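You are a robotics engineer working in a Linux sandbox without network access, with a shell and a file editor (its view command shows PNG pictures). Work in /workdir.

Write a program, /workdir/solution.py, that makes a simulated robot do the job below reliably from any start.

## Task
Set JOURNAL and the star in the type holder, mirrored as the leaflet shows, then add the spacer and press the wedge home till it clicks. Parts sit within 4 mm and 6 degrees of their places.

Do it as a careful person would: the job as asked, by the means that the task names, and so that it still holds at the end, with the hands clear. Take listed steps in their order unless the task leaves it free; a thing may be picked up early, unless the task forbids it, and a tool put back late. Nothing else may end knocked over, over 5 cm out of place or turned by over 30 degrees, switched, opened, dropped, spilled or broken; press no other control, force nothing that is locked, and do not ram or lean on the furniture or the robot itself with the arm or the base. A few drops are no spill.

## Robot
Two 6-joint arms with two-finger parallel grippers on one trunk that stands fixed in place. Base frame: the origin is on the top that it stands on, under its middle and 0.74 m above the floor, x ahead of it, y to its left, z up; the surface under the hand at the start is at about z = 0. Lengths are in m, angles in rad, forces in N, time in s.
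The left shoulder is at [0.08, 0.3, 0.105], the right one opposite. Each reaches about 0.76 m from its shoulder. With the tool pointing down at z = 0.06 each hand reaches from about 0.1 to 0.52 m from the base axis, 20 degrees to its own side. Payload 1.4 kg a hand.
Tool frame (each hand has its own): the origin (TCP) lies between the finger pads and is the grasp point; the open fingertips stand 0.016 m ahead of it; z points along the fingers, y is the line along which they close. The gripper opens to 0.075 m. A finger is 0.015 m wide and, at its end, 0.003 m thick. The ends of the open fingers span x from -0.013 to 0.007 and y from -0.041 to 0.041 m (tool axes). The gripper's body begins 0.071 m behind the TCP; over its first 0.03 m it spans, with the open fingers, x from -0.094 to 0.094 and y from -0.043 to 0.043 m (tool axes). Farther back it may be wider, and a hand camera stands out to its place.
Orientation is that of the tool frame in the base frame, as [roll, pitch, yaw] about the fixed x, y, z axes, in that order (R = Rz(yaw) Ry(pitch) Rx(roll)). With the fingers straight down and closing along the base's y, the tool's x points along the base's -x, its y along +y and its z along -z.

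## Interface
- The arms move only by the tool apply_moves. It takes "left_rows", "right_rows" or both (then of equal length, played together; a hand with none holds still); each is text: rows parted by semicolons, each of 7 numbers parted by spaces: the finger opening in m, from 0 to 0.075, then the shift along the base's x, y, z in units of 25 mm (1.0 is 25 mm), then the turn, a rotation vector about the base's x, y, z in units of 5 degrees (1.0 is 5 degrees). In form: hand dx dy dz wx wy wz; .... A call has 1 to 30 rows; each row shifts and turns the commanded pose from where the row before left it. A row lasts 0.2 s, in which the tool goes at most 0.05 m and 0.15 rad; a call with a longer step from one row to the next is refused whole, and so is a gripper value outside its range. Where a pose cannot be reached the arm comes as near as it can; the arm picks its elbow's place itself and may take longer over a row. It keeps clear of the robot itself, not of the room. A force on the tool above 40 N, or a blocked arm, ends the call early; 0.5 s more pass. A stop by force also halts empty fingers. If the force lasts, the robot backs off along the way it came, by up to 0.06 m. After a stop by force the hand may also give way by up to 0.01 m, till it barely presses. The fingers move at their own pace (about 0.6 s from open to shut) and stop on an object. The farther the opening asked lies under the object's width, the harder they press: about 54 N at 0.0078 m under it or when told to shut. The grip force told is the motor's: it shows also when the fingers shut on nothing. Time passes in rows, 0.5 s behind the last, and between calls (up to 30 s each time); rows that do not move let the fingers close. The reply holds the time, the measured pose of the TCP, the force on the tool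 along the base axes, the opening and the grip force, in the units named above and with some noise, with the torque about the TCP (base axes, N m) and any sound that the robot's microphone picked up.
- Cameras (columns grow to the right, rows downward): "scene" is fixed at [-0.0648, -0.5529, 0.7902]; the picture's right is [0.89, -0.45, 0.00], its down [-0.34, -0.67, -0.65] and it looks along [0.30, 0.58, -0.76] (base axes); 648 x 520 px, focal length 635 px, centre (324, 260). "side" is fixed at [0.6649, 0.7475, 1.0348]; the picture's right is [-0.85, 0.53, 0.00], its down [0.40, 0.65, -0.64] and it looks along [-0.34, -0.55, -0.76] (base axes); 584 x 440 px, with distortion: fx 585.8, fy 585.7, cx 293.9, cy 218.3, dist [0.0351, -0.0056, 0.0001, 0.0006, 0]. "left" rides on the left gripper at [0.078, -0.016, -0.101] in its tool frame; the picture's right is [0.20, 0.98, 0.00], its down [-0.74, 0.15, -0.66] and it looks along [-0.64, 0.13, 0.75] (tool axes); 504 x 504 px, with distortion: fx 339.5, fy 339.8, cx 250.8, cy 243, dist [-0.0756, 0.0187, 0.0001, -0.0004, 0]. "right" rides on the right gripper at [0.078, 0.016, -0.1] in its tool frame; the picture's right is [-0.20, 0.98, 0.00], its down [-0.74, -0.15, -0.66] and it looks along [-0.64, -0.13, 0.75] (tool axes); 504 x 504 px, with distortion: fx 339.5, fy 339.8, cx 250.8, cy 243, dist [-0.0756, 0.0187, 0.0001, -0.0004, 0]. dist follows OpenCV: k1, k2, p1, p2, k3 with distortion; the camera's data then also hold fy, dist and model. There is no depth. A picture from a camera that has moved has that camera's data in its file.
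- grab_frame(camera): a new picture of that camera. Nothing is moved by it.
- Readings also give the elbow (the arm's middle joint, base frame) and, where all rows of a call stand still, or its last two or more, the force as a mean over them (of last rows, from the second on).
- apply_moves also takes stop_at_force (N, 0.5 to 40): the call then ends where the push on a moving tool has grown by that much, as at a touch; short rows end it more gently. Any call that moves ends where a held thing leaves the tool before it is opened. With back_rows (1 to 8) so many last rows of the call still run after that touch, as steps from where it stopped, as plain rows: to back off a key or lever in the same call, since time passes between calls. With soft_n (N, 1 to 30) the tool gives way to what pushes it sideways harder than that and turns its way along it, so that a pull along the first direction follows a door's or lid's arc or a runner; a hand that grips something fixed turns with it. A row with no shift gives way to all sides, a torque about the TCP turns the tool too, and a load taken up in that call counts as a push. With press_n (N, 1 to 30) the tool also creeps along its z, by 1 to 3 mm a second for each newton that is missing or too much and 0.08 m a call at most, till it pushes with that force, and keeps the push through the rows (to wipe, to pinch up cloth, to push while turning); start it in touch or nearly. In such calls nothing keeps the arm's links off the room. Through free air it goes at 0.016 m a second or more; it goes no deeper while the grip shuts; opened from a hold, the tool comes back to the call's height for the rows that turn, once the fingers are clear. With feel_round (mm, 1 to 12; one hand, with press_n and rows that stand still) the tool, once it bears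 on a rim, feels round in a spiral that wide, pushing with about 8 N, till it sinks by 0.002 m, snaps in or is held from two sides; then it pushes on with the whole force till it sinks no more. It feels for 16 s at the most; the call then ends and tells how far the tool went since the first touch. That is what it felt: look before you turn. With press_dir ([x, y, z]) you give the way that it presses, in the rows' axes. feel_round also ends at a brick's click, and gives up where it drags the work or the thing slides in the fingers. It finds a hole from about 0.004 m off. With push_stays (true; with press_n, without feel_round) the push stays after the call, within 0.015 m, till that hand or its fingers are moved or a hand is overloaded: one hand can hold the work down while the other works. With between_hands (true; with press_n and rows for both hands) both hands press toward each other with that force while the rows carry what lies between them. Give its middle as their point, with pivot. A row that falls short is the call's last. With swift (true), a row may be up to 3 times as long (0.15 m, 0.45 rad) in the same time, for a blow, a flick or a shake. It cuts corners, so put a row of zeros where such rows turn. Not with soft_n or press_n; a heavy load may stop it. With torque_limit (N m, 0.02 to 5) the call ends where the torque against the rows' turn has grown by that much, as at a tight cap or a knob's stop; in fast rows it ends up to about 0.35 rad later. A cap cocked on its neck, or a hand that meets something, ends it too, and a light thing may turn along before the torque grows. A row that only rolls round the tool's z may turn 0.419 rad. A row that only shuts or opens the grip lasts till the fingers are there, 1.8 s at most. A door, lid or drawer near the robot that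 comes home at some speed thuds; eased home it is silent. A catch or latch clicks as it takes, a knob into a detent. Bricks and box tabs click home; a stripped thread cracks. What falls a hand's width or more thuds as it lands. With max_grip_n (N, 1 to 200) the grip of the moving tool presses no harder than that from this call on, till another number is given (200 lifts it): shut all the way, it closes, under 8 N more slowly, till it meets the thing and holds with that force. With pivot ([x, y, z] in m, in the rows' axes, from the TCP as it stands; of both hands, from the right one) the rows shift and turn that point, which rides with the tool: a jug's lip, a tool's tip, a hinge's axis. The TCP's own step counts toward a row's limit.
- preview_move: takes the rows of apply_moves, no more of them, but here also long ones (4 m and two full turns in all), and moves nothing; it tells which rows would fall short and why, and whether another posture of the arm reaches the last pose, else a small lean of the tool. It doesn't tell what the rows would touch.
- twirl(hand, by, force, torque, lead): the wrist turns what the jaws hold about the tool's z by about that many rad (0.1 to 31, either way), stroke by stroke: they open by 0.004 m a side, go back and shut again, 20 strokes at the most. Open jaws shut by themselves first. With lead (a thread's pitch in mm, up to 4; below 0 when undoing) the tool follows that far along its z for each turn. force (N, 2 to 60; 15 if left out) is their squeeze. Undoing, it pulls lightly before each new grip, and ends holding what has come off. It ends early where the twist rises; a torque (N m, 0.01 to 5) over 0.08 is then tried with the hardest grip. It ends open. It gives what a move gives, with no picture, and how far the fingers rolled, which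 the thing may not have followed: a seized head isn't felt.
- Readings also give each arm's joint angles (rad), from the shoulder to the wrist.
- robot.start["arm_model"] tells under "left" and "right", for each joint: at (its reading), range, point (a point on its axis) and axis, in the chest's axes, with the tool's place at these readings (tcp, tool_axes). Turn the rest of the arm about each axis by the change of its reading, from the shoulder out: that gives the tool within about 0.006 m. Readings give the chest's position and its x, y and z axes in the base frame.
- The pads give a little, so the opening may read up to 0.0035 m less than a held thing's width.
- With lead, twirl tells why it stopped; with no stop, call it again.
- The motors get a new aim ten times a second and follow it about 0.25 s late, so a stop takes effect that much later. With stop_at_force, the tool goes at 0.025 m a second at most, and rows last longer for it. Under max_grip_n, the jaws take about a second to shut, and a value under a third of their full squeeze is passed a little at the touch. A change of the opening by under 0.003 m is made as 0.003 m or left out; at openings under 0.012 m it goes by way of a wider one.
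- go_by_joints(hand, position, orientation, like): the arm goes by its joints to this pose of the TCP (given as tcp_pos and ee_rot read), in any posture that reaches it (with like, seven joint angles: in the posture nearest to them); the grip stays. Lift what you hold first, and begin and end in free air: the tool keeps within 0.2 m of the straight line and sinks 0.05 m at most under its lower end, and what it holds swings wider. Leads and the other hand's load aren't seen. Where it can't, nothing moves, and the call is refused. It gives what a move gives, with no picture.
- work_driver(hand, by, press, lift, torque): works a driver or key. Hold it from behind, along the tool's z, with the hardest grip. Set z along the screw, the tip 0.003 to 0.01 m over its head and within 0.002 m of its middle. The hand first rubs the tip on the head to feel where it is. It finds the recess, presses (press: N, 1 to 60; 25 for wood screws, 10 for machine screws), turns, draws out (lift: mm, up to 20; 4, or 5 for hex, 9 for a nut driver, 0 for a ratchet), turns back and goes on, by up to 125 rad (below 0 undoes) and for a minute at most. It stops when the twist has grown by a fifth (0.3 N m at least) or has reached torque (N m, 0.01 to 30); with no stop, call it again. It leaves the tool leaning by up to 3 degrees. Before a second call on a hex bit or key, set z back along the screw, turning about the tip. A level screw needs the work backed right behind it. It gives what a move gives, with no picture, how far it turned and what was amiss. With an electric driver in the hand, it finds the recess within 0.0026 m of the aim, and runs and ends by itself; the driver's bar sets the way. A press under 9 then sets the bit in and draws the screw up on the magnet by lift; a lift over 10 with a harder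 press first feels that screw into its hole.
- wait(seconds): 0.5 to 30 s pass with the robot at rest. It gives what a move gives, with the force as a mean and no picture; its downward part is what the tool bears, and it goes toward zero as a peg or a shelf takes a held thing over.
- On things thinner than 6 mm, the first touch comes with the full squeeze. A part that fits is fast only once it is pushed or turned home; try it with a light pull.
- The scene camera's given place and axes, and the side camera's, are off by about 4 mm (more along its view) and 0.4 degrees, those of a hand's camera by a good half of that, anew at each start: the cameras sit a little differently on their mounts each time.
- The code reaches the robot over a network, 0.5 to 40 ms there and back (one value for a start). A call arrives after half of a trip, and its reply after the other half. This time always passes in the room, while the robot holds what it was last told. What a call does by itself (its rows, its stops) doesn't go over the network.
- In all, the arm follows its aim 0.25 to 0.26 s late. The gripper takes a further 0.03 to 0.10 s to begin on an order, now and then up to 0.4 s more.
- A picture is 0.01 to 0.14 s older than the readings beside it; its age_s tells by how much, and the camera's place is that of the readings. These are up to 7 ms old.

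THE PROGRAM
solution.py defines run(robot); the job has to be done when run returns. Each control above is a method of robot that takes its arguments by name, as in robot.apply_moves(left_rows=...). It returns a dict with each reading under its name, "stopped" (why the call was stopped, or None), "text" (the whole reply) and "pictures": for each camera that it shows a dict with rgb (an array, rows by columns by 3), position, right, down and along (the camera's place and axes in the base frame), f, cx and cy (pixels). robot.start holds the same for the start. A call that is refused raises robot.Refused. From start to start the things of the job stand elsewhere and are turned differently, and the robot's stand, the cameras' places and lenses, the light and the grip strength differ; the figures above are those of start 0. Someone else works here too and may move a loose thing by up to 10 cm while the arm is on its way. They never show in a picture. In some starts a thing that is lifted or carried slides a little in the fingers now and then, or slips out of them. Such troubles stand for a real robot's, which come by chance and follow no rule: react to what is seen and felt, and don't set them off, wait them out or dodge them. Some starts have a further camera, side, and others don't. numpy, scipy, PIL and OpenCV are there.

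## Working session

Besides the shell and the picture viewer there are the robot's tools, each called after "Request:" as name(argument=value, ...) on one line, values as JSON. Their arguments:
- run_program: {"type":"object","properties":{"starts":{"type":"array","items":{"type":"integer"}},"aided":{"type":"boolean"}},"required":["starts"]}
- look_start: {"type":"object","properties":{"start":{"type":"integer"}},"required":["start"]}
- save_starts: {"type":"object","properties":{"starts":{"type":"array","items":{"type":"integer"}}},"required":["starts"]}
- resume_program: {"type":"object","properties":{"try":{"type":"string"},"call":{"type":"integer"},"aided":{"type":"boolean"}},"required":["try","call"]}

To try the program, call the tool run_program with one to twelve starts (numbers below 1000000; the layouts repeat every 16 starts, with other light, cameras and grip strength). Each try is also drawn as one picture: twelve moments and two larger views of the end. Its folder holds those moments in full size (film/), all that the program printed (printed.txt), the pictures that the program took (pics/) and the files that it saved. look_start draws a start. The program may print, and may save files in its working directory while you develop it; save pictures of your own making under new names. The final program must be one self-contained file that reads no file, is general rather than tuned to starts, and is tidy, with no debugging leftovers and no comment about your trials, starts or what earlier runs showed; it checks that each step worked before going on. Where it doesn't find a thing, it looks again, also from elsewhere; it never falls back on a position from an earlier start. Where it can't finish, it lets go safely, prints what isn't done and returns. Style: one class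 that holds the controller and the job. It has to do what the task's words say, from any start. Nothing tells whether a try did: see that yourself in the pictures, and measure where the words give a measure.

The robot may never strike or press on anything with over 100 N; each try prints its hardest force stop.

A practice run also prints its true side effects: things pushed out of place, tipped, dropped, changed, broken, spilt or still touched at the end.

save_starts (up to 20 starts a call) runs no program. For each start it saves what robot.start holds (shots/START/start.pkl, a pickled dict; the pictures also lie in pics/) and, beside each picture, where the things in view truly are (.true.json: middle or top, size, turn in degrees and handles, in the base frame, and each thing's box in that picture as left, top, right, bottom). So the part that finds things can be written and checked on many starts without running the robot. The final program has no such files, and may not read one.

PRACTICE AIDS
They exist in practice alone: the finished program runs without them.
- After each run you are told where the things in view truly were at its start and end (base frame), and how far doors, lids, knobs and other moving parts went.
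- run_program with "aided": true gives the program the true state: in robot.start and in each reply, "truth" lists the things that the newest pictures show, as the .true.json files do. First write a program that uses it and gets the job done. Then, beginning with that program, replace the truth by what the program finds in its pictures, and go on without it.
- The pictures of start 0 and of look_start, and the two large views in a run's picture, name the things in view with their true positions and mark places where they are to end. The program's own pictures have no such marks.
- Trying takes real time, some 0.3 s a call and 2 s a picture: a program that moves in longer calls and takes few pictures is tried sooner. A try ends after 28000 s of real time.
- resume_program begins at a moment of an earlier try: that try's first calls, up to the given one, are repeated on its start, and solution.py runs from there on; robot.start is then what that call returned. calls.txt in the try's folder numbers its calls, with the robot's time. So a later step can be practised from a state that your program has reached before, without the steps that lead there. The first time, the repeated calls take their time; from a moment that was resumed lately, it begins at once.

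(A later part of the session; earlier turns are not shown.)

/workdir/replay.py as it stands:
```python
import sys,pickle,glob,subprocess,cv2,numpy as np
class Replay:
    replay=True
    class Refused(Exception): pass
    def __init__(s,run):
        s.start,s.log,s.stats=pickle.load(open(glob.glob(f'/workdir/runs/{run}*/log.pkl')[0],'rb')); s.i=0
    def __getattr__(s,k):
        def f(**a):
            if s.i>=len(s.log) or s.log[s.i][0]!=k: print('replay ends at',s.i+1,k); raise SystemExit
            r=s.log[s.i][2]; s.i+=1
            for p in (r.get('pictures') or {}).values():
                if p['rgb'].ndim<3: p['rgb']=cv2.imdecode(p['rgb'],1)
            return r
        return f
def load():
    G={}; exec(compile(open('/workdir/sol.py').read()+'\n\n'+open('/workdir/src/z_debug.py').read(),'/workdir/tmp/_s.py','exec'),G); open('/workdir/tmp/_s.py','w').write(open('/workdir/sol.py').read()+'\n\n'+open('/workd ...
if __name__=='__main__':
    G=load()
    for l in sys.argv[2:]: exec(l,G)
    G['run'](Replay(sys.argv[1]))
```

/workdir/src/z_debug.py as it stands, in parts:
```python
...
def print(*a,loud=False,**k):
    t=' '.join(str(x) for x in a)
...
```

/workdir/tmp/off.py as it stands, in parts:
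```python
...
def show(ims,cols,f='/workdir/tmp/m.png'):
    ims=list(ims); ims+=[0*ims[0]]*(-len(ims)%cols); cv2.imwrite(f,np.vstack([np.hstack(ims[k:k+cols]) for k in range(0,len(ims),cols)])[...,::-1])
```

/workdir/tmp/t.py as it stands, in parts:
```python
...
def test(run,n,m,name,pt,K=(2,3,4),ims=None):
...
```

```bash
cd /workdir && cat src/z_debug.py build.py tmp/ed.py tmp/off.py
```

```text
import pickle, time, traceback, os
np.set_printoptions(suppress=True, precision=2, linewidth=200)
_W={15:'J',22:'O',20:'U',19:'R',21:'N',24:'A',16:'L',25:'star'}
def truth_name(t):
    n=t['name']
    return 'holder' if 'holder' in n else 'leaflet' if 'leaflet' in n else 'spacer' if 'spacer' in n else 'wedge' if 'wedge' in n else _W.get(round(t['size'][0]*1e3),n)
import builtins
_OUT=[]
def print(*a,loud=False,**k):
    t=' '.join(str(x) for x in a)
    if _OUT: _OUT[0].write(t+'\n'); _OUT[0].flush()
    if loud or not _OUT or t.startswith(('Trouble','Not done','The line','TRUTH','calls','Traceback')): builtins.print(t if not _OUT else t[:400] if not t.startswith('Traceback') else t[-700:],**k)
def mmdeg(v): return np.round(np.asarray(v)/spread(1,1,1,1,1,1),1)
class Rec:
    def __init__(s,robot): s.r=robot; s.start=robot.start; s.Refused=robot.Refused; s.log=[]; s.truth={}; s.n=0; s.note(s.start)
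    def note(s,r):
        for t in r.get('truth') or []: s.truth[truth_name(t)]=t
    def __getattr__(s,k):
        def f(**a):
            r=getattr(s.r,k)(**a); s.n+=1; s.log.append((k,a,r)); s.note(r)
            if k=='preview_move':
                if 'short' in r['text']: print('   #%d'%s.n,r['text'][:150]) if Dbg.V>1 else 0
            elif k!='grab_frame':
                ex=[l for l in r['text'].split('\n') if not l.startswith(('left_','right_','chest','time')) and 'allow a turn' not in l]
                if ex or r.get('stopped'): print('   #%d'%s.n,k,r.get('stopped'),ex)
            return r
        return f
class Dbg(Typesetter):
    V=1; DRAW=False; RESUME=None; AFTER=None
    def keep(s):
        if type(s.robot.r).__name__=='Replay': return
        os.makedirs('ck',exist_ok=True); d={k:v for k,v in vars(s).items() if k not in('robot','models','last')}; d['hints']=[SimpleNamespace(colour=h.colour,spot=h.spot) for h in s.hints]; d['reply']={k:v for k,v in s.reply.items() if k!='pictures'}
        pickle.dump(d,open('ck/%d.pkl'%s.robot.n,'wb'))
    def attempt(s,task,*a):
        s.keep(); t=s.robot.n; s.say('-- begin',task) if s.V>1 else 0; ok=super().attempt(task,*a)
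        if s.V>0: s.say('-- end',task,'from',t)
        return ok
    def press_wedge(s):
        super().press_wedge(); s.say('PRESSED',s.off('wedge'))
    def say(s,*a): print('#%d t%.0f'%(s.robot.n,s.reply.get('time',0)),*a)
    def fit(s,view,name,guess,cov):
        f=super().fit(view,name,guess,cov); s.last=f
        if f is not None and s.DRAW: s.draw(view,name,f)
        return f
    def draw(s,view,name,f):
        if not hasattr(view,'canvas'): view.canvas=cv2.resize(np.uint8(255*(view.image/view.image.max())**.7),None,fx=2,fy=2,interpolation=cv2.INTER_CUBIC); view.n=s.robot.n
        for q in f.pixels: cv2.circle(view.canvas,np.int32(((q+.5)*2-.5)*8),7,(0,0,255) if name!='holder' else (255,0,0),-1,cv2.LINE_AA,3)
        os.makedirs('ov',exist_ok=True); cv2.imwrite('ov/%03d.jpg'%view.n,view.canvas[:800,:,::-1])
    def track(s,view,name,*a):
        r=super().track(view,name,*a)
        if r is False or (r is None and s.V>0): s.say('  track',name,r,s.last and (round(s.last.score,2),round(s.last.share,2),s.last.count))
        return r
    def fuse(s,view,name,fit):
        e=s.expect(view.hand,name)[0]; d=difference(fit.pose,e); rng=length(fit.measured[:3,3])/length(e[:3,3])-1
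        o=super().fuse(view,name,fit)
        s.stats.append((s.robot.n,name,s.things[name].parent if name in s.things else '',fit.score,o,rng,length(e[:3,3])))
        if s.V>1 or o>30: s.say('  fuse',view.hand[0],name,'sc %.2f n%d odd %.0f'%(fit.score,fit.count,o),mmdeg(d),'range %.1f%%'%(rng*100))
        return o
    def identify(s,view,spot):
        n=super().identify(view,spot)
        if s.V>0: s.say(' identify',spot[:2].round(3).tolist(),n,s.vs(n) if n else '')
        return n
    def examine(s,colour,spot):
        s.say(' examine',colour,spot[:2].round(3).tolist()); super().examine(colour,spot)
    def decide(s,ex,view,lead):
        r=super().decide(ex,view,lead); ex=sorted(ex,key=lambda e:-e[0]); n=ex[0][1]
        s.say('  decide',r,[(e[1],round(e[0],2),round(e[3],2)) for e in ex[:4]],(s.vs(n),s.things[n].parent) if r else '')
        return r
    def seen_in_line(s,view,name):
        r=super().seen_in_line(view,name)
        if not r or s.V>1: s.say('  seen',name,r,'vote %.2f'%face_vote(view,name,s.locate(name)))
        return r
    def vs(s,n):
        t=s.robot.truth.get(n)
        if not t: return ''
        M=s.locate(n) if n!='leaflet' else s.leaflet; M=M@shift(y={'holder':.059,'leaflet':.0965}.get(n,0))
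        return 'vs truth %s %.0f tilt %.0f/%.0f'%(((M[:3,3]-t['centre'])*1e3).round(),(np.arctan2(M[1,0],M[0,0])/DEG-t['yaw']+180)%360-180,np.arccos(M[2,2].clip(-1,1))/DEG,t.get('tilt',0))
    def survey(s):
        super().survey(); s.say('survey done; outward',[round(s.outward(h)/DEG) for h in HANDS],s.vs('holder'),'|',s.vs('leaflet'))
    def plan(s,name):
        t0=time.time(); n0=s.robot.n; h,g,par,pl=super().plan(name); T=s.locate(name)@g; U=s.locate(par)@pl@g
        ln=lambda T:np.arcsin(-T[2,0])/DEG
        if s.V>0 or par=='table': s.say('plan',name,h,par,'lean %.0f -> %.0f'%(ln(T),ln(U)),'tip',(carry(g,FINGERTIP)*1e3).round(1),'camside %.1f'%(inverse(s.locate('holder'))@U)[0,0],(pl[:2,3].round(2) if par=='table' else ''),'%.1fs'%(time.time()-t0),s.robot.n-n0)
        return h,g,par,pl
    def look_in_hand(s,name,hand):
        v=super().look_in_hand(name,hand); st=mmdeg(s.state[s.slots[name]])
        if s.V>1 or np.abs(st).max()>2: s.say('  in hand',name,st,'w',s.reply[hand+'_grip_width'],s.reply[hand+'_finger_force'])
        return v
    def off(s,name):
        R=s.relative(name,'holder'); return mmdeg(min((difference(R,place_of(name)@t) for t in twins_of(name)),key=lambda d:length(d[3:])))
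    def look_at_line(s,view,*a):
        super().look_at_line(view,*a)
        for name in s.on(view.hand):
            if s.V>0: s.say('  held',name,s.off(name),'F',s.reply[view.hand+'_force'])
    def settle(s,hand,tool,tol,tries=3):
        n=s.robot.n; super().settle(hand,tool,tol,tries)
        if s.V>1: s.say('  settle',s.robot.n-n,'miss %.2f'%(s.miss(hand,tool)*1e3))
    def insert(s,name,hand,place):
        super().insert(name,hand,place)
        if s.V>0 or np.abs(s.off(name)).max()>2.5: s.say('SET',name,s.off(name))
def report(tr):
    if 'holder' not in tr: return
    t=tr['holder']; H=pose(turn(2,t['yaw']*DEG),np.array(t['centre'])*[1,1,0])@shift(y=-.059)
    print('TRUTH',' | '.join('%s %s y%.0f t%d'%(n,((carry(inverse(H),tr[n]['centre'])-place_of(n)[:3,3])*1e3).round().astype(int).tolist(),(tr[n]['yaw']-t['yaw']+180)%360-180,tr[n]['tilt']) for n in SIZES if n in tr))
def run(robot):
    if type(robot).__name__!='Replay': _OUT[:]=[open('v.txt','w')]
    rec=Rec(robot); t0=time.time(); Dbg.stats=[]
    if Dbg.RESUME:
        ru,rec.n=Dbg.RESUME; rec.start=pickle.load(open('/workdir/runs/%s/start.pkl'%ru,'rb')); d=Dbg(rec); vars(d).update(pickle.load(open('/workdir/runs/%s/ck/%d.pkl'%(ru,rec.n),'rb')))
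    else: d=Dbg(rec)
    if type(robot).__name__!='Replay': pickle.dump(dict(rec.start),open('start.pkl','wb'))
    try:
        d.work(); d.keep()
        if Dbg.AFTER: Dbg.AFTER(d)
    except Exception: print(traceback.format_exc())
    if type(robot).__name__=='Replay': return d
    rec.grab_frame(camera='scene'); report(rec.truth); print('calls',rec.n,'real %.0f'%(time.time()-t0),'sim %.0f'%d.reply['time'])
    for k,a,r in rec.log:
        for p in (r.get('pictures') or {}).values(): p['rgb']=cv2.imencode('.png',p['rgb'])[1]
    pickle.dump((dict(rec.start),[(k,a,dict(r)) for k,a,r in rec.log],Dbg.stats),open('log.pkl','wb'))
import sys,glob
sys.path.insert(0,'/workdir/tmp')
s=''.join(open(f).read() for f in sorted(glob.glob('/workdir/src/[a-y]_*.py')))
if '@GLYPHS@' in s:
    import glyphs_mm; s=s.replace('@GLYPHS@',glyphs_mm.text())
open('/workdir/sol.py','w').write(s)
if len(sys.argv)>1:
    if sys.argv[1]!='final': s+='\n\n'+open('/workdir/src/z_debug.py').read()+'\n'+' \n'.join(sys.argv[2:])+'\n'
    open('/workdir/solution.py','w').write(s)
class Ed:
    def __init__(s,f): s.f='/workdir/src/'+f; s.s=open(s.f).read()
    def rep(s,a,b,n=1):
        assert s.s.count(a)==n,(a,s.s.count(a)); s.s=s.s.replace(a,b)
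    def between(s,a,b,new):
        assert s.s.count(a)==1,(a,s.s.count(a)); i=s.s.index(a); j=s.s.index(b,i) if b else len(s.s); s.s=s.s[:i]+new+s.s[j:]
    def __enter__(s): return s
    def __exit__(s,t,*a):
        if t is None: open(s.f,'w').write(s.s)
import sys,pickle,glob; sys.path.insert(0,'/workdir')
import replay,numpy as np
G=replay.load(); globals().update(G); Dbg.stats=[]
class Fake:
    class Refused(Exception): pass
    def grab_frame(s,camera): return s.r
def restore(run,n):
    R=replay.Replay(run); f=Fake(); f.start=R.start; s=Dbg(Rec(f)); d=glob.glob(f'/workdir/runs/{run}*')[0]
    n=max(k for k in [int(p.split('/')[-1][:-4]) for p in glob.glob(d+'/ck/*.pkl')] if k<=n)
    vars(s).update(pickle.load(open(d+'/ck/%d.pkl'%n,'rb'))); s.fake=f; s.log=R.log; s.at=n; return s
def views(s,upto):
    for i in range(s.at,upto):
        k,a,r=s.log[i]; s.at=i+1; s.robot.note(r)
        if k=='apply_moves':
            s.reply=r
            for h in HANDS:
                if h+'_rows' in a: s.note_tool(h,read_tool(r,h))
        if k=='grab_frame':
            for p in r['pictures'].values():
                if p['rgb'].ndim<3: p['rgb']=cv2.imdecode(p['rgb'],1)
            s.fake.r=r; s.robot.n=i; v=s.snap(a['camera']); v.n=i+1; yield v
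def show(ims,cols,f='/workdir/tmp/m.png'):
    ims=list(ims); ims+=[0*ims[0]]*(-len(ims)%cols); cv2.imwrite(f,np.vstack([np.hstack(ims[k:k+cols]) for k in range(0,len(ims),cols)])[...,::-1])
```

```bash
cd /workdir && python3 build.py dbg "Dbg.V=1" && python3 -c "import solution"
```

```text
(no output)
```

Request:
run_program(starts=[1,2,3,4], aided=true)

```text
start 1: the program ran to its end; ended at 525 s after 464 calls; force stops 0; side effects: none; picture: runs/018_start1/film.png
truly, at the start (base frame, m): type holder middle [0.389, -0.043, 0.012], turned -92.0 degrees; brass letter middle [0.176, -0.139, 0.012], turned 116.0 degrees; brass letter middle [0.257, -0.126, 0.012], turned -172.0 degrees; brass letter middle [0.413, 0.213, 0.012], turned -14.0 degrees; brass letter middle [0.35, -0.279, 0.012], turned -106.0 degrees; brass letter middle [0.245, 0.062, 0.012], turned -13.0 degrees; brass letter middle [0.121, 0.001, 0.012], turned 30.0 degrees; brass letter middle [0.184, 0.15, 0.012], turned -111.0 degrees; brass star middle [0.263, 0.308, 0.012], turned -86.0 degrees; silver spacer middle [0.095, -0.442, 0.01], turned 100.0 degrees; red wedge middle [0.213, -0.473, 0.008], turned -118.0 degrees; leaflet middle [0.639, -0.005, 0.133], turned -91.0 degrees
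truly, at the end (base frame, m): type holder middle [0.389, -0.043, 0.012], turned -92.0 degrees; brass letter middle [0.327, -0.131, 0.026], turned -92.0 degrees; brass letter middle [0.328, -0.112, 0.026], turned -92.0 degrees; brass letter middle [0.329, -0.091, 0.026], turned -92.0 degrees; brass letter middle [0.33, -0.071, 0.026], turned -92.0 degrees; brass letter middle [0.33, -0.051, 0.026], turned -92.0 degrees; brass letter middle [0.331, -0.029, 0.026], turned -92.0 degrees; brass letter middle [0.331, -0.008, 0.026], turned -92.0 degrees; brass star middle [0.332, 0.013, 0.026], turned -92.0 degrees; silver spacer middle [0.095, -0.442, 0.01], turned 100.0 degrees; red wedge middle [0.213, -0.473, 0.008], turned -118.0 degrees
Trouble (set spacer): it isn't where it was
Trouble (set spacer): no grasp brings it to the holder
Trouble (set spacer): no grasp brings it to the holder
Trouble (set spacer): no grasp brings it to the holder
Trouble (set spacer): no grasp brings it to the holder
Trouble (set spacer): no grasp brings it to the holder
Trouble (set spacer): no grasp brings it to the holder
Trouble (set spacer): no grasp brings it to the holder
Trouble (set spacer): no grasp brings it to the holder
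Trouble (set spacer): no grasp brings it to the holder
Not done: set spacer; set wedge; press the wedge home
TRUTH J [0, 0, 0] y0 t0 | O [0, 0, 0] y0 t0 | U [1, 1, 0] y0 t0 | R [1, 1, 0] y0 t0 | N [1, 0, 0] y0 t0 | A [2, 1, 0] y0 t0 | L [1, 0, 0] y0 t0 | star [1, 0, 0] y0 t0 | spacer [483, -221, -14] y-168 t0 | wedge [525, -102, -21] y-26 t90
calls 464 real 424 sim 525

start 2: the program ran to its end; ended at 366 s after 416 calls; force stops 0; side effects: none; picture: runs/018_start2/film.png
truly, at the start (base frame, m): type holder middle [0.324, 0.1, 0.012], turned -90.0 degrees; brass letter middle [0.14, 0.081, 0.012], turned -71.0 degrees; brass letter middle [0.109, -0.17, 0.012], turned 155.0 degrees; brass letter middle [0.318, 0.277, 0.012], turned 4.0 degrees; brass letter middle [0.23, -0.186, 0.012], turned 79.0 degrees; brass letter middle [0.135, 0.319, 0.012], turned 138.0 degrees; brass letter middle [0.232, 0.398, 0.012], turned -100.0 degrees; brass letter middle [0.204, 0.329, 0.012], turned -4.0 degrees; brass star middle [0.156, 0.443, 0.012], turned 17.0 degrees; silver spacer middle [0.19, -0.041, 0.01], turned 48.0 degrees; red wedge middle [0.453, -0.07, 0.008], turned -45.0 degrees
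truly, at the end (base frame, m): type holder middle [0.324, 0.1, 0.012], turned -90.0 degrees; brass letter middle [0.265, 0.011, 0.026], turned -90.0 degrees; brass letter middle [0.265, 0.029, 0.026], turned 90.0 degrees; brass letter middle [0.265, 0.051, 0.026], turned -90.0 degrees; brass letter middle [0.265, 0.071, 0.026], turned -90.0 degrees; brass letter middle [0.135, 0.319, 0.012], turned 138.0 degrees; brass letter middle [0.232, 0.398, 0.012], turned -100.0 degrees; brass letter middle [0.204, 0.329, 0.012], turned -4.0 degrees; brass star middle [0.156, 0.443, 0.012], turned 17.0 degrees; silver spacer middle [0.14, -0.123, 0.01], turned 46.0 degrees; red wedge middle [0.453, -0.07, 0.008], turned -45.0 degrees
Trouble (set J): it slipped out
Trouble (set N): no grasp brings it to the holder
Trouble (set N): no grasp brings it to the holder
Trouble (set N): no grasp brings it to the holder
Trouble (set N): no grasp brings it to the holder
Trouble (set N): no grasp brings it to the holder
Trouble (set N): no grasp brings it to the holder
Trouble (set N): no grasp brings it to the holder
Trouble (set N): no grasp brings it to the holder
Trouble (set N): no grasp brings it to the holder
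Trouble (set N): no grasp brings it to the holder
Not done: set N; set A; set L; set star; set spacer; set wedge; press the wedge home
TRUTH J [-1, 0, 0] y0 t0 | O [0, 0, 0] y-180 t0 | U [0, 0, 0] y0 t0 | R [0, 0, 0] y0 t0 | N [-228, -130, -14] y-132 t0 | A [-284, -33, -14] y-10 t0 | L [-195, -61, -14] y86 t0 | star [-288, -109, -14] y107 t0 | spacer [297, -125, -14] y136 t0 | wedge [259, 188, -21] y45 t90
calls 416 real 310 sim 366

start 3: the program ran to its end; ended at 1026 s after 1133 calls; force stops 0; side effects: none; picture: runs/018_start3/film.png
truly, at the start (base frame, m): type holder middle [0.37, -0.317, 0.012], turned 157.0 degrees; brass letter middle [0.174, -0.287, 0.012], turned 119.0 degrees; brass letter middle [0.23, -0.654, 0.012], turned 85.0 degrees; brass letter middle [0.105, 0.135, 0.012], turned -111.0 degrees; brass letter middle [0.302, -0.589, 0.012], turned -75.0 degrees; brass letter middle [0.181, -0.11, 0.012], turned -129.0 degrees; brass letter middle [0.463, -0.135, 0.012], turned -178.0 degrees; brass letter middle [0.326, -0.127, 0.012], turned -117.0 degrees; brass star middle [0.324, 0.14, 0.012], turned -111.0 degrees; silver spacer middle [0.41, -0.669, 0.01], turned 63.0 degrees; red wedge middle [0.155, -0.651, 0.008], turned 75.0 degrees; leaflet middle [0.632, -0.411, 0.133], turned -91.0 degrees
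truly, at the end (base frame, m): type holder middle [0.37, -0.317, 0.012], turned 157.0 degrees; brass letter middle [0.311, -0.228, 0.026], turned 157.0 degrees; brass letter middle [0.328, -0.235, 0.026], turned 157.0 degrees; brass letter middle [0.347, -0.244, 0.026], turned 157.0 degrees; brass letter middle [0.365, -0.252, 0.026], turned 157.0 degrees; brass letter middle [0.384, -0.259, 0.026], turned 157.0 degrees; brass letter middle [0.405, -0.268, 0.026], turned 157.0 degrees; brass letter middle [0.423, -0.276, 0.026], turned 157.0 degrees; brass star middle [0.442, -0.284, 0.026], turned 157.0 degrees; silver spacer middle [0.46, -0.292, 0.024], turned 157.0 degrees; red wedge middle [0.22, -0.017, 0.008], turned -31.0 degrees
Trouble (set J): it slipped out
Trouble (set U): it isn't where it was
Trouble (set R): it slipped out
Trouble (set wedge): the holder isn't where it was
Trouble (set wedge): the holder isn't where it was
Trouble (set wedge): the holder isn't where it was
Trouble (set wedge): the holder isn't where it was
Trouble (set wedge): the holder isn't where it was
Trouble (set wedge): the holder isn't where it was
Trouble (find the holder): it slipped out
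Trouble (set wedge): the holder isn't where it was
Trouble (set wedge): the holder isn't where it was
Trouble (set wedge): the holder isn't where it was
Trouble (set wedge): the holder isn't where it was
Not done: set wedge; press the wedge home
TRUTH J [-1, 0, 0] y0 t0 | O [0, 0, 0] y0 t0 | U [1, 1, 0] y0 t0 | R [1, 1, 0] y0 t0 | N [1, 0, 0] y0 t0 | A [0, 0, 0] y0 t0 | L [1, 1, 0] y0 t0 | star [1, 0, 0] y0 t0 | spacer [1, 1, 1] y0 t0 | wedge [344, -159, -21] y172 t90
calls 1133 real 970 sim 1026

start 4: the program ran to its end; ended at 161 s after 134 calls; force stops 0; side effects: none; picture: runs/018_start4/film.png
truly, at the start (base frame, m): type holder middle [0.233, -0.086, 0.012], turned 147.0 degrees; brass letter middle [0.355, -0.344, 0.012], turned 107.0 degrees; brass letter middle [0.513, -0.312, 0.012], turned 3.0 degrees; brass letter middle [0.157, 0.342, 0.012], turned -153.0 degrees; brass letter middle [0.21, -0.323, 0.012], turned 163.0 degrees; brass letter middle [0.216, 0.204, 0.012], turned -89.0 degrees; brass letter middle [0.423, 0.095, 0.012], turned 128.0 degrees; brass letter middle [0.279, 0.238, 0.012], turned 105.0 degrees; brass star middle [0.464, 0.196, 0.012], turned 59.0 degrees; silver spacer middle [0.373, -0.281, 0.01], turned -89.0 degrees; red wedge middle [0.368, -0.398, 0.008], turned -179.0 degrees; leaflet middle [0.569, -0.059, 0.133], turned -87.0 degrees
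truly, at the end (base frame, m): type holder middle [0.233, -0.086, 0.012], turned 147.0 degrees; brass letter middle [0.19, 0.011, 0.026], turned 147.0 degrees; brass letter middle [0.513, -0.312, 0.012], turned 3.0 degrees; brass letter middle [0.157, 0.342, 0.012], turned -153.0 degrees; brass letter middle [0.21, -0.323, 0.012], turned 163.0 degrees; brass letter middle [0.216, 0.204, 0.012], turned -89.0 degrees; brass letter middle [0.423, 0.095, 0.012], turned 128.0 degrees; brass letter middle [0.279, 0.238, 0.012], turned 105.0 degrees; brass star middle [0.464, 0.196, 0.012], turned 59.0 degrees; silver spacer middle [0.373, -0.281, 0.01], turned -89.0 degrees; red wedge middle [0.368, -0.398, 0.008], turned -179.0 degrees
Trouble (set J): it isn't where it was
Trouble (set O): no grasp brings it to the holder
Trouble (set O): no grasp brings it to the holder
Trouble (set O): no grasp brings it to the holder
Trouble (set O): no grasp brings it to the holder
Trouble (set O): no grasp brings it to the holder
Trouble (set O): no grasp brings it to the holder
Trouble (set O): no grasp brings it to the holder
Trouble (set O): no grasp brings it to the holder
Trouble (set O): no grasp brings it to the holder
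Trouble (set O): no grasp brings it to the holder
Not done: set O; set U; set R; set N; set A; set L; set star; set spacer; set wedge; press the wedge home
TRUTH J [-1, 1, 0] y0 t0 | O [-429, 96, -14] y-144 t0 | U [248, -259, -14] y60 t0 | R [-139, 270, -14] y16 t0 | N [163, -175, -14] y124 t0 | A [-47, -196, -14] y-19 t0 | L [172, -238, -14] y-42 t0 | star [15, -303, -14] y-88 t0 | spacer [-149, 146, -14] y124 t0 | wedge [-194, 247, -21] y34 t90
calls 134 real 144 sim 161
```

```bash
cd /workdir && for i in 1 2; do echo == $i; grep -v "  held" runs/018_start$i/v.txt | cut -c1-190 | grep -v "no grasp" | uniq | head -70; done
```

```text
== 1
#38 t45 survey done; outward [70, 70] vs truth [  5.  -2. -12.] -1 tilt 0/0 | vs truth [  -2.    5. -133.] 1 tilt 0/0
#38 t45 -- end survey the table from 0
#38 t45  examine brass [0.331, -0.276]
#41 t49  identify [0.258, -0.135] O vs truth [ 0. -2. -0.] 178 tilt 0/0
#41 t49  identify [0.347, -0.284] R vs truth [-3. -5. -0.] -1 tilt 0/0
#41 t49  examine brass [0.175, -0.139]
#44 t52   track holder None None
#44 t52  identify [0.176, -0.137] J vs truth [-2.  3. -0.] -1 tilt 0/0
#44 t52  examine brass [0.122, 0.002]
#47 t54  identify [0.128, 0.003] A vs truth [ 1.  6. -0.] -1 tilt 0/0
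#47 t54  examine brass [0.238, 0.063]
#50 t56   track holder None (np.float64(0.89), np.float64(0.05), 39)
#50 t56  identify [0.193, 0.151] L vs truth [ 5.  4. -0.] -1 tilt 0/0
#50 t56  identify [0.251, 0.062] None 
#56 t69  identify [0.247, 0.064] N vs truth [ 4. -1. -1.] -1 tilt 0/0
#59 t74   decide False [('U', np.float64(0.84), np.float64(0.79)), ('U', np.float64(0.84), np.float64(0.79)), ('U', np.float64(0.83), np.float64(0.83)), ('U', np.float64(0.82), np.float64(0.
#62 t83  examine brass [0.406, 0.196]
#65 t87  identify [0.424, 0.206] U vs truth [10. -7. -1.] -1 tilt 0/0
#65 t87  examine brass [0.265, 0.291]
#68 t90  identify [0.275, 0.306] star vs truth [12. -4. -1.] -2 tilt 0/0
#68 t90 -- end find J from 38
#68 t90  examine red [0.202, -0.47]
#76 t102   decide True [('wedge', np.float64(0.86), np.float64(0.81)), ('wedge', np.float64(0.86), np.float64(0.81)), ('wedge', np.float64(0.81), np.float64(0.81)), ('wedge', np.float64(0.81
#76 t102 -- end find wedge from 68
#76 t102  examine grey [0.089, -0.438]
#82 t112   decide False [('spacer', np.float64(0.21), np.float64(0.16)), ('spacer', np.float64(0.19), np.float64(0.19))] 
#85 t116   decide False [('spacer', np.float64(0.23), np.float64(0.18)), ('spacer', np.float64(0.11), np.float64(0.11))] 
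#88 t122   decide False [('spacer', np.float64(0.2), np.float64(0.15)), ('spacer', np.float64(0.16), np.float64(0.16))] 
#91 t124   decide False [('spacer', np.float64(0.19), np.float64(0.14)), ('spacer', np.float64(0.15), np.float64(0.15))] 
#91 t124  examine grey [0.154, -0.444]
#94 t127  examine grey [0.207, -0.451]
#97 t129  examine grey [0.187, -0.536]
#100 t130  examine grey [0.081, -0.371]
#108 t144  examine grey [0.091, -0.355]
#111 t145  examine grey [-0.079, -0.293]
#116 t154  examine grey [-0.081, -0.607]
#119 t157  examine grey [-0.1, -0.732]
#122 t159  examine grey [0.225, -0.209]
#125 t164  examine grey [0.266, -0.054]
#131 t171   decide False [('spacer', np.float64(0.56), np.float64(0.51)), ('spacer', np.float64(0.49), np.float64(0.49))] 
#137 t186   decide False [('spacer', np.float64(0.49), np.float64(0.44)), ('spacer', np.float64(0.49), np.float64(0.49))] 
#140 t190   decide True [('spacer', np.float64(0.63), np.float64(0.58)), ('spacer', np.float64(0.55), np.float64(0.55))] ('vs truth [200. 360.  -1.] -101 tilt 0/0', 'table')
#140 t190 -- end find spacer from 76
#144 t190 plan J right holder lean 0 -> -0 tip [4. 0. 1.] camside 1.0  1.1s 4
#174 t224 SET J [ 0.5  0.2  0.   0.2 -1.5 -0.4]
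#174 t224 -- end set J from 140
#178 t224 plan O right holder lean -0 -> 0 tip [0. 0. 1.] camside 1.0  1.3s 4
#208 t253 SET O [ 0.6  0.3  0.1  0.4 -0.4 -0.4]
#208 t253 -- end set O from 174
#212 t253 plan U left holder lean 15 -> 15 tip [-4.8  0.   2.3] camside -1.0  1.0s 4
#230 t276   track O None None
#232 t277   track O None None
#244 t288 SET U [-0.4  0.1  1.4 -0.4 -0.3 -0. ]
#244 t288 -- end set U from 208
#248 t288 plan R right holder lean 0 -> 0 tip [0. 0. 1.] camside 1.0  1.0s 4
#276 t320 SET R [ 0.2  0.3  0.9 -0.1 -0.3 -0. ]
#276 t320 -- end set R from 244
#280 t320 plan N right holder lean 0 -> 0 tip [0. 0. 1.] camside 1.0  1.8s 4
#312 t351   track J None None
#312 t351 SET N [-0.2  0.1  0.4  0.4 -1.5  0.7]
#312 t351 -- end set N from 276
#316 t351 plan A left holder lean 7 -> 7 tip [-4.3  0.   2. ] camside -1.0  1.4s 4
#333 t377   track N None None
#344 t387 SET A [ 0.1  0.2  0.6 -0.  -0.3  0.1]
#344 t387 -- end set A from 312
#348 t387 plan L left holder lean 8 -> 8 tip [-4.1  0.   0.5] camside -1.0  1.1s 4
#370 t406   track A None None
#387 t421 SET L [ 1.3 -0.3  1.1  0.  -0.7  0.4]
#387 t421 -- end set L from 344
#391 t421 plan star left holder lean 7 -> 8 tip [-4.3  0.   2. ] camside -1.0  1.0s 4
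== 2
#30 t31   fuse r holder sc 0.63 n897 odd 38 [ 1.6 -1.9 -4.1  0.7  2.5  1.8] range -1.2%
#38 t47 survey done; outward [70, 70] vs truth [  7.  -4. -12.] -1 tilt 0/0 | vs truth [  -2.    7. -133.] 1 tilt 0/0
#38 t47 -- end survey the table from 0
#38 t47  examine brass [0.157, 0.447]
#41 t52  identify [0.171, 0.44] star vs truth [14. -4. -0.] -1 tilt 0/0
#41 t52  examine brass [0.232, 0.402]
#44 t54  identify [0.325, 0.277] U vs truth [11. -7. -1.] -1 tilt 0/0
#44 t54  identify [0.216, 0.329] L vs truth [12. -4. -0.] -1 tilt 0/0
#44 t54  identify [0.244, 0.395] A vs truth [13. -5. -0.] -1 tilt 0/0
#44 t54  examine brass [0.148, 0.32]
#50 t68   track holder None None
#50 t68  identify [0.155, 0.321] N vs truth [15.  8. -0.] 179 tilt 0/0
#50 t68  examine brass [0.138, 0.091]
#53 t70  identify [0.142, 0.081] J vs truth [ 2.  0. -1.] -1 tilt 0/0
#53 t70  examine brass [0.318, 0.282]
#58 t80   track holder None (np.float64(0.71), np.float64(0.13), 109)
#58 t80  examine brass [0.23, -0.175]
#63 t87  identify [0.217, -0.193] R vs truth [-10.  -7.  -1.] -2 tilt 0/0
#63 t87  examine brass [0.114, -0.173]
#66 t89  identify [0.098, -0.167] O vs truth [-11.   3.  -1.] 179 tilt 0/0
#66 t89 -- end find J from 38
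#66 t89  examine red [0.456, -0.071]
#72 t97   decide True [('wedge', np.float64(0.87), np.float64(0.82)), ('wedge', np.float64(0.87), np.float64(0.82)), ('wedge', np.float64(0.82), np.float64(0.82)), ('wedge', np.float64(0.82)
#72 t97 -- end find wedge from 66
#72 t97  examine grey [0.037, 0.233]
#75 t101  examine grey [0.091, 0.228]
#78 t103   track holder None None
#78 t103  examine grey [0.13, 0.207]
#81 t105   track holder None (np.float64(0.74), np.float64(0.06), 53)
#81 t105  examine grey [0.106, 0.329]
#87 t108   decide False [('spacer', np.float64(0.42), np.float64(0.42)), ('spacer', np.float64(0.42), np.float64(0.37))] 
#90 t110   decide False [('spacer', np.float64(0.38), np.float64(0.33)), ('spacer', np.float64(0.31), np.float64(0.31))] 
#93 t113   decide False [('spacer', np.float64(0.42), np.float64(0.37)), ('spacer', np.float64(0.29), np.float64(0.29))] 
#96 t115   decide False [('spacer', np.float64(0.39), np.float64(0.34)), ('spacer', np.float64(0.31), np.float64(0.31))] 
#96 t115  examine grey [-0.075, 0.119]
   #101 apply_moves None ["left hand out of reach, approached as far as the arm can: row 1 (row 1: the arm would meet the robot's body; short by 0.034 m and 0.122 rad)"]
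   #105 apply_moves None ["left hand out of reach, approached as far as the arm can: row 1 (row 1: the arm would meet the robot's body; short by 0.005 m and 0.052 rad)"]
#106 t134  examine grey [0.016, 0.045]
#109 t137  examine grey [0.194, -0.036]
#112 t141  examine grey [0.159, -0.091]
#115 t143   track holder None (np.float64(0.79), np.float64(0.15), 115)
#120 t154   decide True [('spacer', np.float64(0.71), np.float64(0.66)), ('spacer', np.float64(0.63), np.float64(0.63))] ('vs truth [-8. -0. -1.] 178 tilt 180/0', 'table')
#120 t154 -- end find spacer from 72
#124 t154 plan J right holder lean 0 -> -0 tip [4. 0. 1.] camside 1.0  1.2s 4
   #140 apply_moves stopped in row 5 (right hand): the held thing left the tool; the commanded pose is now the measured one ['stopped in row 5 (right hand): the held thing left the tool; the
Trouble (set J): it slipped out
#140 t170 -- end set J from 120
#140 t170  examine brass [0.143, 0.083]
#143 t172  identify [0.143, 0.086] J vs truth [ 2.  1. -0.] -2 tilt 0/0
#143 t172 -- end find J from 140
#147 t172 plan J right holder lean 0 -> -0 tip [4. 0. 1.] camside 1.0  1.3s 4
#177 t197 SET J [ 0.6  0.3 -0.2 -0.4 -1.4 -0.2]
#177 t197 -- end set J from 143
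#181 t197 plan O right holder lean -0 -> -0 tip [-4.  0.  1.] camside 1.0  1.5s 4
#215 t228 SET O [ 0.7  0.  -0.   0.  -0.4 -0.4]
#215 t228 -- end set O from 177
#219 t228 plan U left holder lean -0 -> 0 tip [-4.   0.   2.5] camside -1.0  1.0s 4
#252 t263 SET U [ 0.3  0.2  1.  -0.5 -0.5  0.1]
#252 t263 -- end set U from 215
#330 t263 plan R right table lean -0 -> -0 tip [ 0.  4. -1.] camside 0.5 [0.15 0.08] 10.1s 78
#354 t300 -- end set R from 252
#359 t300 plan R right holder lean 8 -> 7 tip [-3.6  0.   3. ] camside 1.0  1.4s 5
#401 t338 SET R [-0.8  0.3  0.3 -0.5 -2.  -0.3]
#401 t338 -- end set R from 354
#409 t338 -- end set N from 401
#411 t338 -- end set N from 409
#411 t338 -- end set N from 411
#413 t360 -- end draw the left hand back from 411
#415 t366 -- end draw the right hand back from 413
Not done: set N; set A; set L; set star; set spacer; set wedge; press the wedge home
```

```bash
cd /workdir && sed -i "s/^np.set_printoptions(suppress=True, precision=2, linewidth=200)/np.set_printoptions(suppress=True, precision=2, linewidth=200, legacy='1.25')/" src/z_debug.py && cat replay.py mont.py && cat tmp/t.py | head -40; ls runs/018_start1 runs/018_start1/pics | head -30
```

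```text
import sys,pickle,glob,subprocess,cv2,numpy as np
class Replay:
    replay=True
    class Refused(Exception): pass
    def __init__(s,run):
        s.start,s.log,s.stats=pickle.load(open(glob.glob(f'/workdir/runs/{run}*/log.pkl')[0],'rb')); s.i=0
    def __getattr__(s,k):
        def f(**a):
            if s.i>=len(s.log) or s.log[s.i][0]!=k: print('replay ends at',s.i+1,k); raise SystemExit
            r=s.log[s.i][2]; s.i+=1
            for p in (r.get('pictures') or {}).values():
                if p['rgb'].ndim<3: p['rgb']=cv2.imdecode(p['rgb'],1)
            return r
        return f
def load():
    G={}; exec(compile(open('/workdir/sol.py').read()+'\n\n'+open('/workdir/src/z_debug.py').read(),'/workdir/tmp/_s.py','exec'),G); open('/workdir/tmp/_s.py','w').write(open('/workdir/sol.py').read()+'\n\n'+open('/workdir/src/z_debug.py').read()); return G
if __name__=='__main__':
    G=load()
    for l in sys.argv[2:]: exec(l,G)
    G['run'](Replay(sys.argv[1]))
import sys
from PIL import Image, ImageDraw
def mont(files,out,cols=3,scale=1.0):
    ims=[Image.open(f).convert('RGB') if isinstance(f,str) else Image.fromarray(f) for f in files]
    ims=[im.resize((int(im.width*scale),int(im.height*scale)),Image.LANCZOS) for im in ims]
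    w=max(i.width for i in ims);h=max(i.height for i in ims)
    W=Image.new('RGB',(w*cols,h*((len(ims)+cols-1)//cols)))
    for k,im in enumerate(ims):
        W.paste(im,(w*(k%cols),h*(k//cols)))
        if isinstance(files[k],str): ImageDraw.Draw(W).text((w*(k%cols)+3,h*(k//cols)+3),files[k].split('/')[-1],fill=(255,255,0))
    W.save(out)
if __name__=='__main__':
    mont(sys.argv[4:],sys.argv[1],int(sys.argv[2]),float(sys.argv[3]))
exec(open('/workdir/tmp/off.py').read())
import time
def test(run,n,m,name,pt,K=(2,3,4),ims=None):
    s=restore(run,n); s.things.pop(name,None); vs=[]; col=COLOURS[name]; spot=np.array(pt)
    for v in views(s,m):
        if v.hand not in HANDS: continue
        c=carry(inverse(v.camera),spot); q=project(v.picture,c)
        if c[2]>.26 or not(40<q[0]<460 and 40<q[1]<380) or sample(v.free,q[None])[0]<.5: continue
        if s.beside_holder(spot)<.15: s.track(v,'holder',spread(1.5,1.5,0,0,0,1))
        t0=time.time(); alike=[x for x in s.things if COLOURS.get(x,'grey')==col]
        v.clues=clues(v,col,s.solids(alike),s.solids(s.on('table','holder',*HANDS)),s.solids(['holder'])); vs.append(v); t1=time.time(); v.q=q
        if len(vs) in K:
            lp=likely_poses(vs,name,spot,[0,FLOOR,RAIL_TOP,.037] if s.beside_holder(spot)<.05 else [0,.008],s.random); t2=time.time()
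            print([(round(a),(b[:3,3]*1e3).round(),round(np.arccos(np.abs(b[2,:3]).max())/DEG)) for a,b in lp])
            ex=s.explanations(vs,name,spot); t3=time.time()
            if ex: s.decide(ex,v,0); s.things.pop(name,None)
            print('times %.1f %.1f %.1f'%(t1-t0,t2-t1,t3-t2))
        if len(vs)>=K[-1]: break
    if ims is not None:
        for v in vs:
            a=np.uint8((v.image/v.image.max())**.7*255); b=np.uint8(np.dstack([v.clues[...,0]*.5+.5,v.clues[...,1]+.3,v.clues[...,1]+.3]).clip(0,1)*255)
            if ex:
                P=max(ex,key=lambda e:e[0])[2]
                for q in project(v.picture,carry(inverse(v.camera)@P,corners(s.models[name].half))): cv2.circle(a,np.int32(q),1,(0,0,255),-1)
            ims.append(np.vstack([cv2.resize(cv2.getRectSubPix(im,(130,130),tuple(v.q)),(200,200)) for im in (a,b)]))
if __name__=='__main__':
    ims=[]
    test('017_start2',99,300,'J',(.26,.02,.016),ims=ims); test('017_start3',281,345,'N',(.19,-.095,.016),ims=ims)
    show(ims,8)
runs/018_start1:
calls.txt
ck
film
film.png
log.pkl
pics
printed.txt
solution.py
start.pkl
v.txt

runs/018_start1/pics:
000_left.json
000_left.png
000_right.json
000_right.png
000_scene.json
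000_scene.png
000_side.json
000_side.png
003_left.json
003_left.png
005_left.json
005_left.png
009_right.json
009_right.png
011_right.json
011_right.png
012_scene.json
```

```bash
cd /workdir && cat > tmp/v.py <<'E'
# v.py run n1 n2 ... : montage of the grab_frame pictures with these call numbers
import sys,pickle,glob,cv2,numpy as np
run=sys.argv[1]; st,log,_=pickle.load(open(glob.glob(f'/workdir/runs/{run}*')[0]+'/log.pkl','rb'))
opt=dict(a.split('=') for a in sys.argv[2:] if '=' in a); ns=[]
for a in sys.argv[2:]:
    if '=' in a: continue
    if '-' in a: lo,hi=map(int,a.split('-')); ns+=[i+1 for i in range(lo-1,min(hi,len(log))) if log[i][0]=='grab_frame']
    else: ns.append(int(a))
ims=[]; S=int(opt.get('s',400))
for n in ns:
    k,a,r=log[n-1]
    if k!='grab_frame': print(n,k); continue
    im=cv2.imdecode(r['pictures'][a['camera']]['rgb'],1)
    if 'crop' in opt: x0,y0,x1,y1=map(int,opt['crop'].split(',')); im=im[y0:y1,x0:x1]
    im=np.uint8(255*(im/np.percentile(im,99.7)).clip(0,1)**.8); im=cv2.resize(im,(S,S*im.shape[0]//im.shape[1]),interpolation=cv2.INTER_AREA if S<im.shape[1] else cv2.INTER_CUBIC)
    c=np.zeros((S if 'crop' not in opt else im.shape[0],S,3),np.uint8); c[:im.shape[0]]=im; cv2.putText(c,'%d %s'%(n,a['camera']),(4,16),0,.5,(255,255,0),1); ims.append(c)
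cols=int(opt.get('c',3)); ims+=[0*ims[0]]*(-len(ims)%cols)
cv2.imwrite('/workdir/tmp/m.png',np.vstack([np.hstack(ims[k:k+cols]) for k in range(0,len(ims),cols)])[...,::-1])
E
python3 tmp/v.py 018_start1 77-91 140
```

```text
(no output)
```

View /workdir/tmp/m.png

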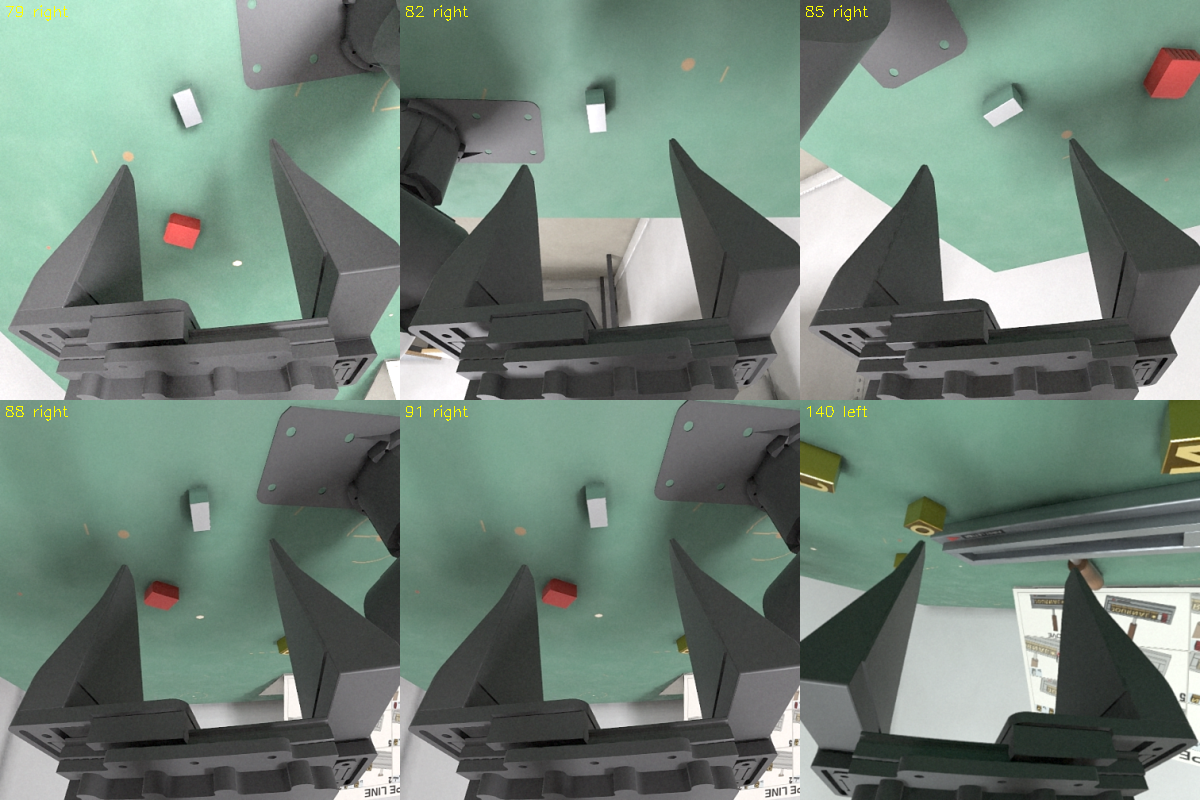

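```bash
cd /workdir && python3 build.py && cat > tmp/t2.py <<'E'
exec(open('/workdir/tmp/t.py').read().split("if __name__")[0])
ims=[]
test('018_start1',76,92,'spacer',(.089,-.438,.016),ims=ims); test('018_start2',72,121,'spacer',(.185,-.04,.016),ims=ims)
show(ims,8)
E
python3 tmp/t2.py; python3 - <<'E'
import pickle
st,log,_=pickle.load(open('/workdir/runs/018_start2/log.pkl','rb'))
for i in range(401,411): print(i+1,log[i][0],list(log[i][1])[0],log[i][2]['text'][:330])
E
```

```text
[(459, array([  67., -373.,    7.]), 0), (567, array([  60., -361.,   15.]), 45)]
#82 t112   decide False [('spacer', 0.22, 0.17), ('spacer', 0.15, 0.15)] 
times 0.1 0.4 0.4
[(447, array([  66., -375.,    7.]), 0), (539, array([  61., -367.,   17.]), 41)]
#85 t116   decide False [('spacer', 0.23, 0.18), ('spacer', 0.11, 0.11)] 
times 0.2 0.7 0.8
[(423, array([  60., -373.,    7.]), 0), (497, array([  60., -375.,   14.]), 42)]
#88 t122   decide False [('spacer', 0.19, 0.14), ('spacer', 0.18, 0.18)] 
times 0.2 0.8 0.7
#115 t143   track holder None (0.79, 0.15, 115)
[(93, array([231.,  22.,  12.]), 0), (145, array([224.,   2.,  17.]), 42)]
#115 t143   decide False [('spacer', 0.36, 0.36), ('spacer', 0.23, 0.18)] 
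times 0.1 0.3 0.4
[(62, array([230.,  22.,  12.]), 0), (92, array([224.,   2.,  17.]), 41)]
#120 t154   decide False [('spacer', 0.31, 0.31), ('spacer', 0.24, 0.19)] 
times 0.1 0.5 0.5
402 preview_move left_rows left hand would fall short: row 1 (row 1: the arm would meet the robot's body; short by 0.083 m and 0.82 rad; no clear posture reaches the last pose from here; it does with the tool turned by [-0.157, 0.122, 0.175] rad about the base axes)
403 preview_move left_rows left hand would fall short: row 1 (row 1: the arm would meet the robot's body; short by 0.071 m and 0.192 rad; no clear posture reaches the last pose from here; it does with the tool turned by [-0.209, 0.175, 0.0] rad about the base axes)
404 preview_move left_rows left hand would fall short: row 1 (row 1: the arm would meet the robot's body; short by 0.068 m and 0.262 rad; another posture of the arm reaches the last pose)
405 preview_move left_rows left hand would fall short: row 1 (row 1: the arm would meet the robot's body; short by 0.014 m and 0.052 rad; no clear posture reaches the last pose from here; it does with the tool turned by [0.297, 0.367, -0.227] rad about the base axes)
406 preview_move left_rows left hand would fall short: row 1 (row 1: the arm would meet the robot's body; short by 0.064 m and 0.279 rad; another posture of the arm reaches the last pose)
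407 preview_move left_rows left hand would fall short: row 1 (row 1: the arm would meet the robot's body; short by 0.011 m and 0.052 rad; no clear posture reaches the last pose from here; it does with the tool turned by [0.14, 0.175, -0.14] rad about the base axes)
408 preview_move left_rows left hand would fall short: row 1 (row 1: the arm would meet the robot's body; short by 0.062 m and 0.209 rad; another posture of the arm reaches the last pose)
409 preview_move left_rows left hand would fall short: row 1 (row 1: the arm would meet the robot's body; short by 0.06 m and 0.227 rad; another posture of the arm reaches the last pose)
410 preview_move left_rows left hand would fall short: row 1 (row 1: the arm would meet the robot's body; short by 0.07 m and 0.227 rad; another posture of the arm reaches the last pose)
411 preview_move left_rows left hand would fall short: row 1 (row 1: the arm would meet the robot's body; short by 0.018 m and 0.07 rad; no clear posture reaches the last pose from here; it does with the tool turned by [0.314, 0.384, -0.175] rad about the base axes)
```

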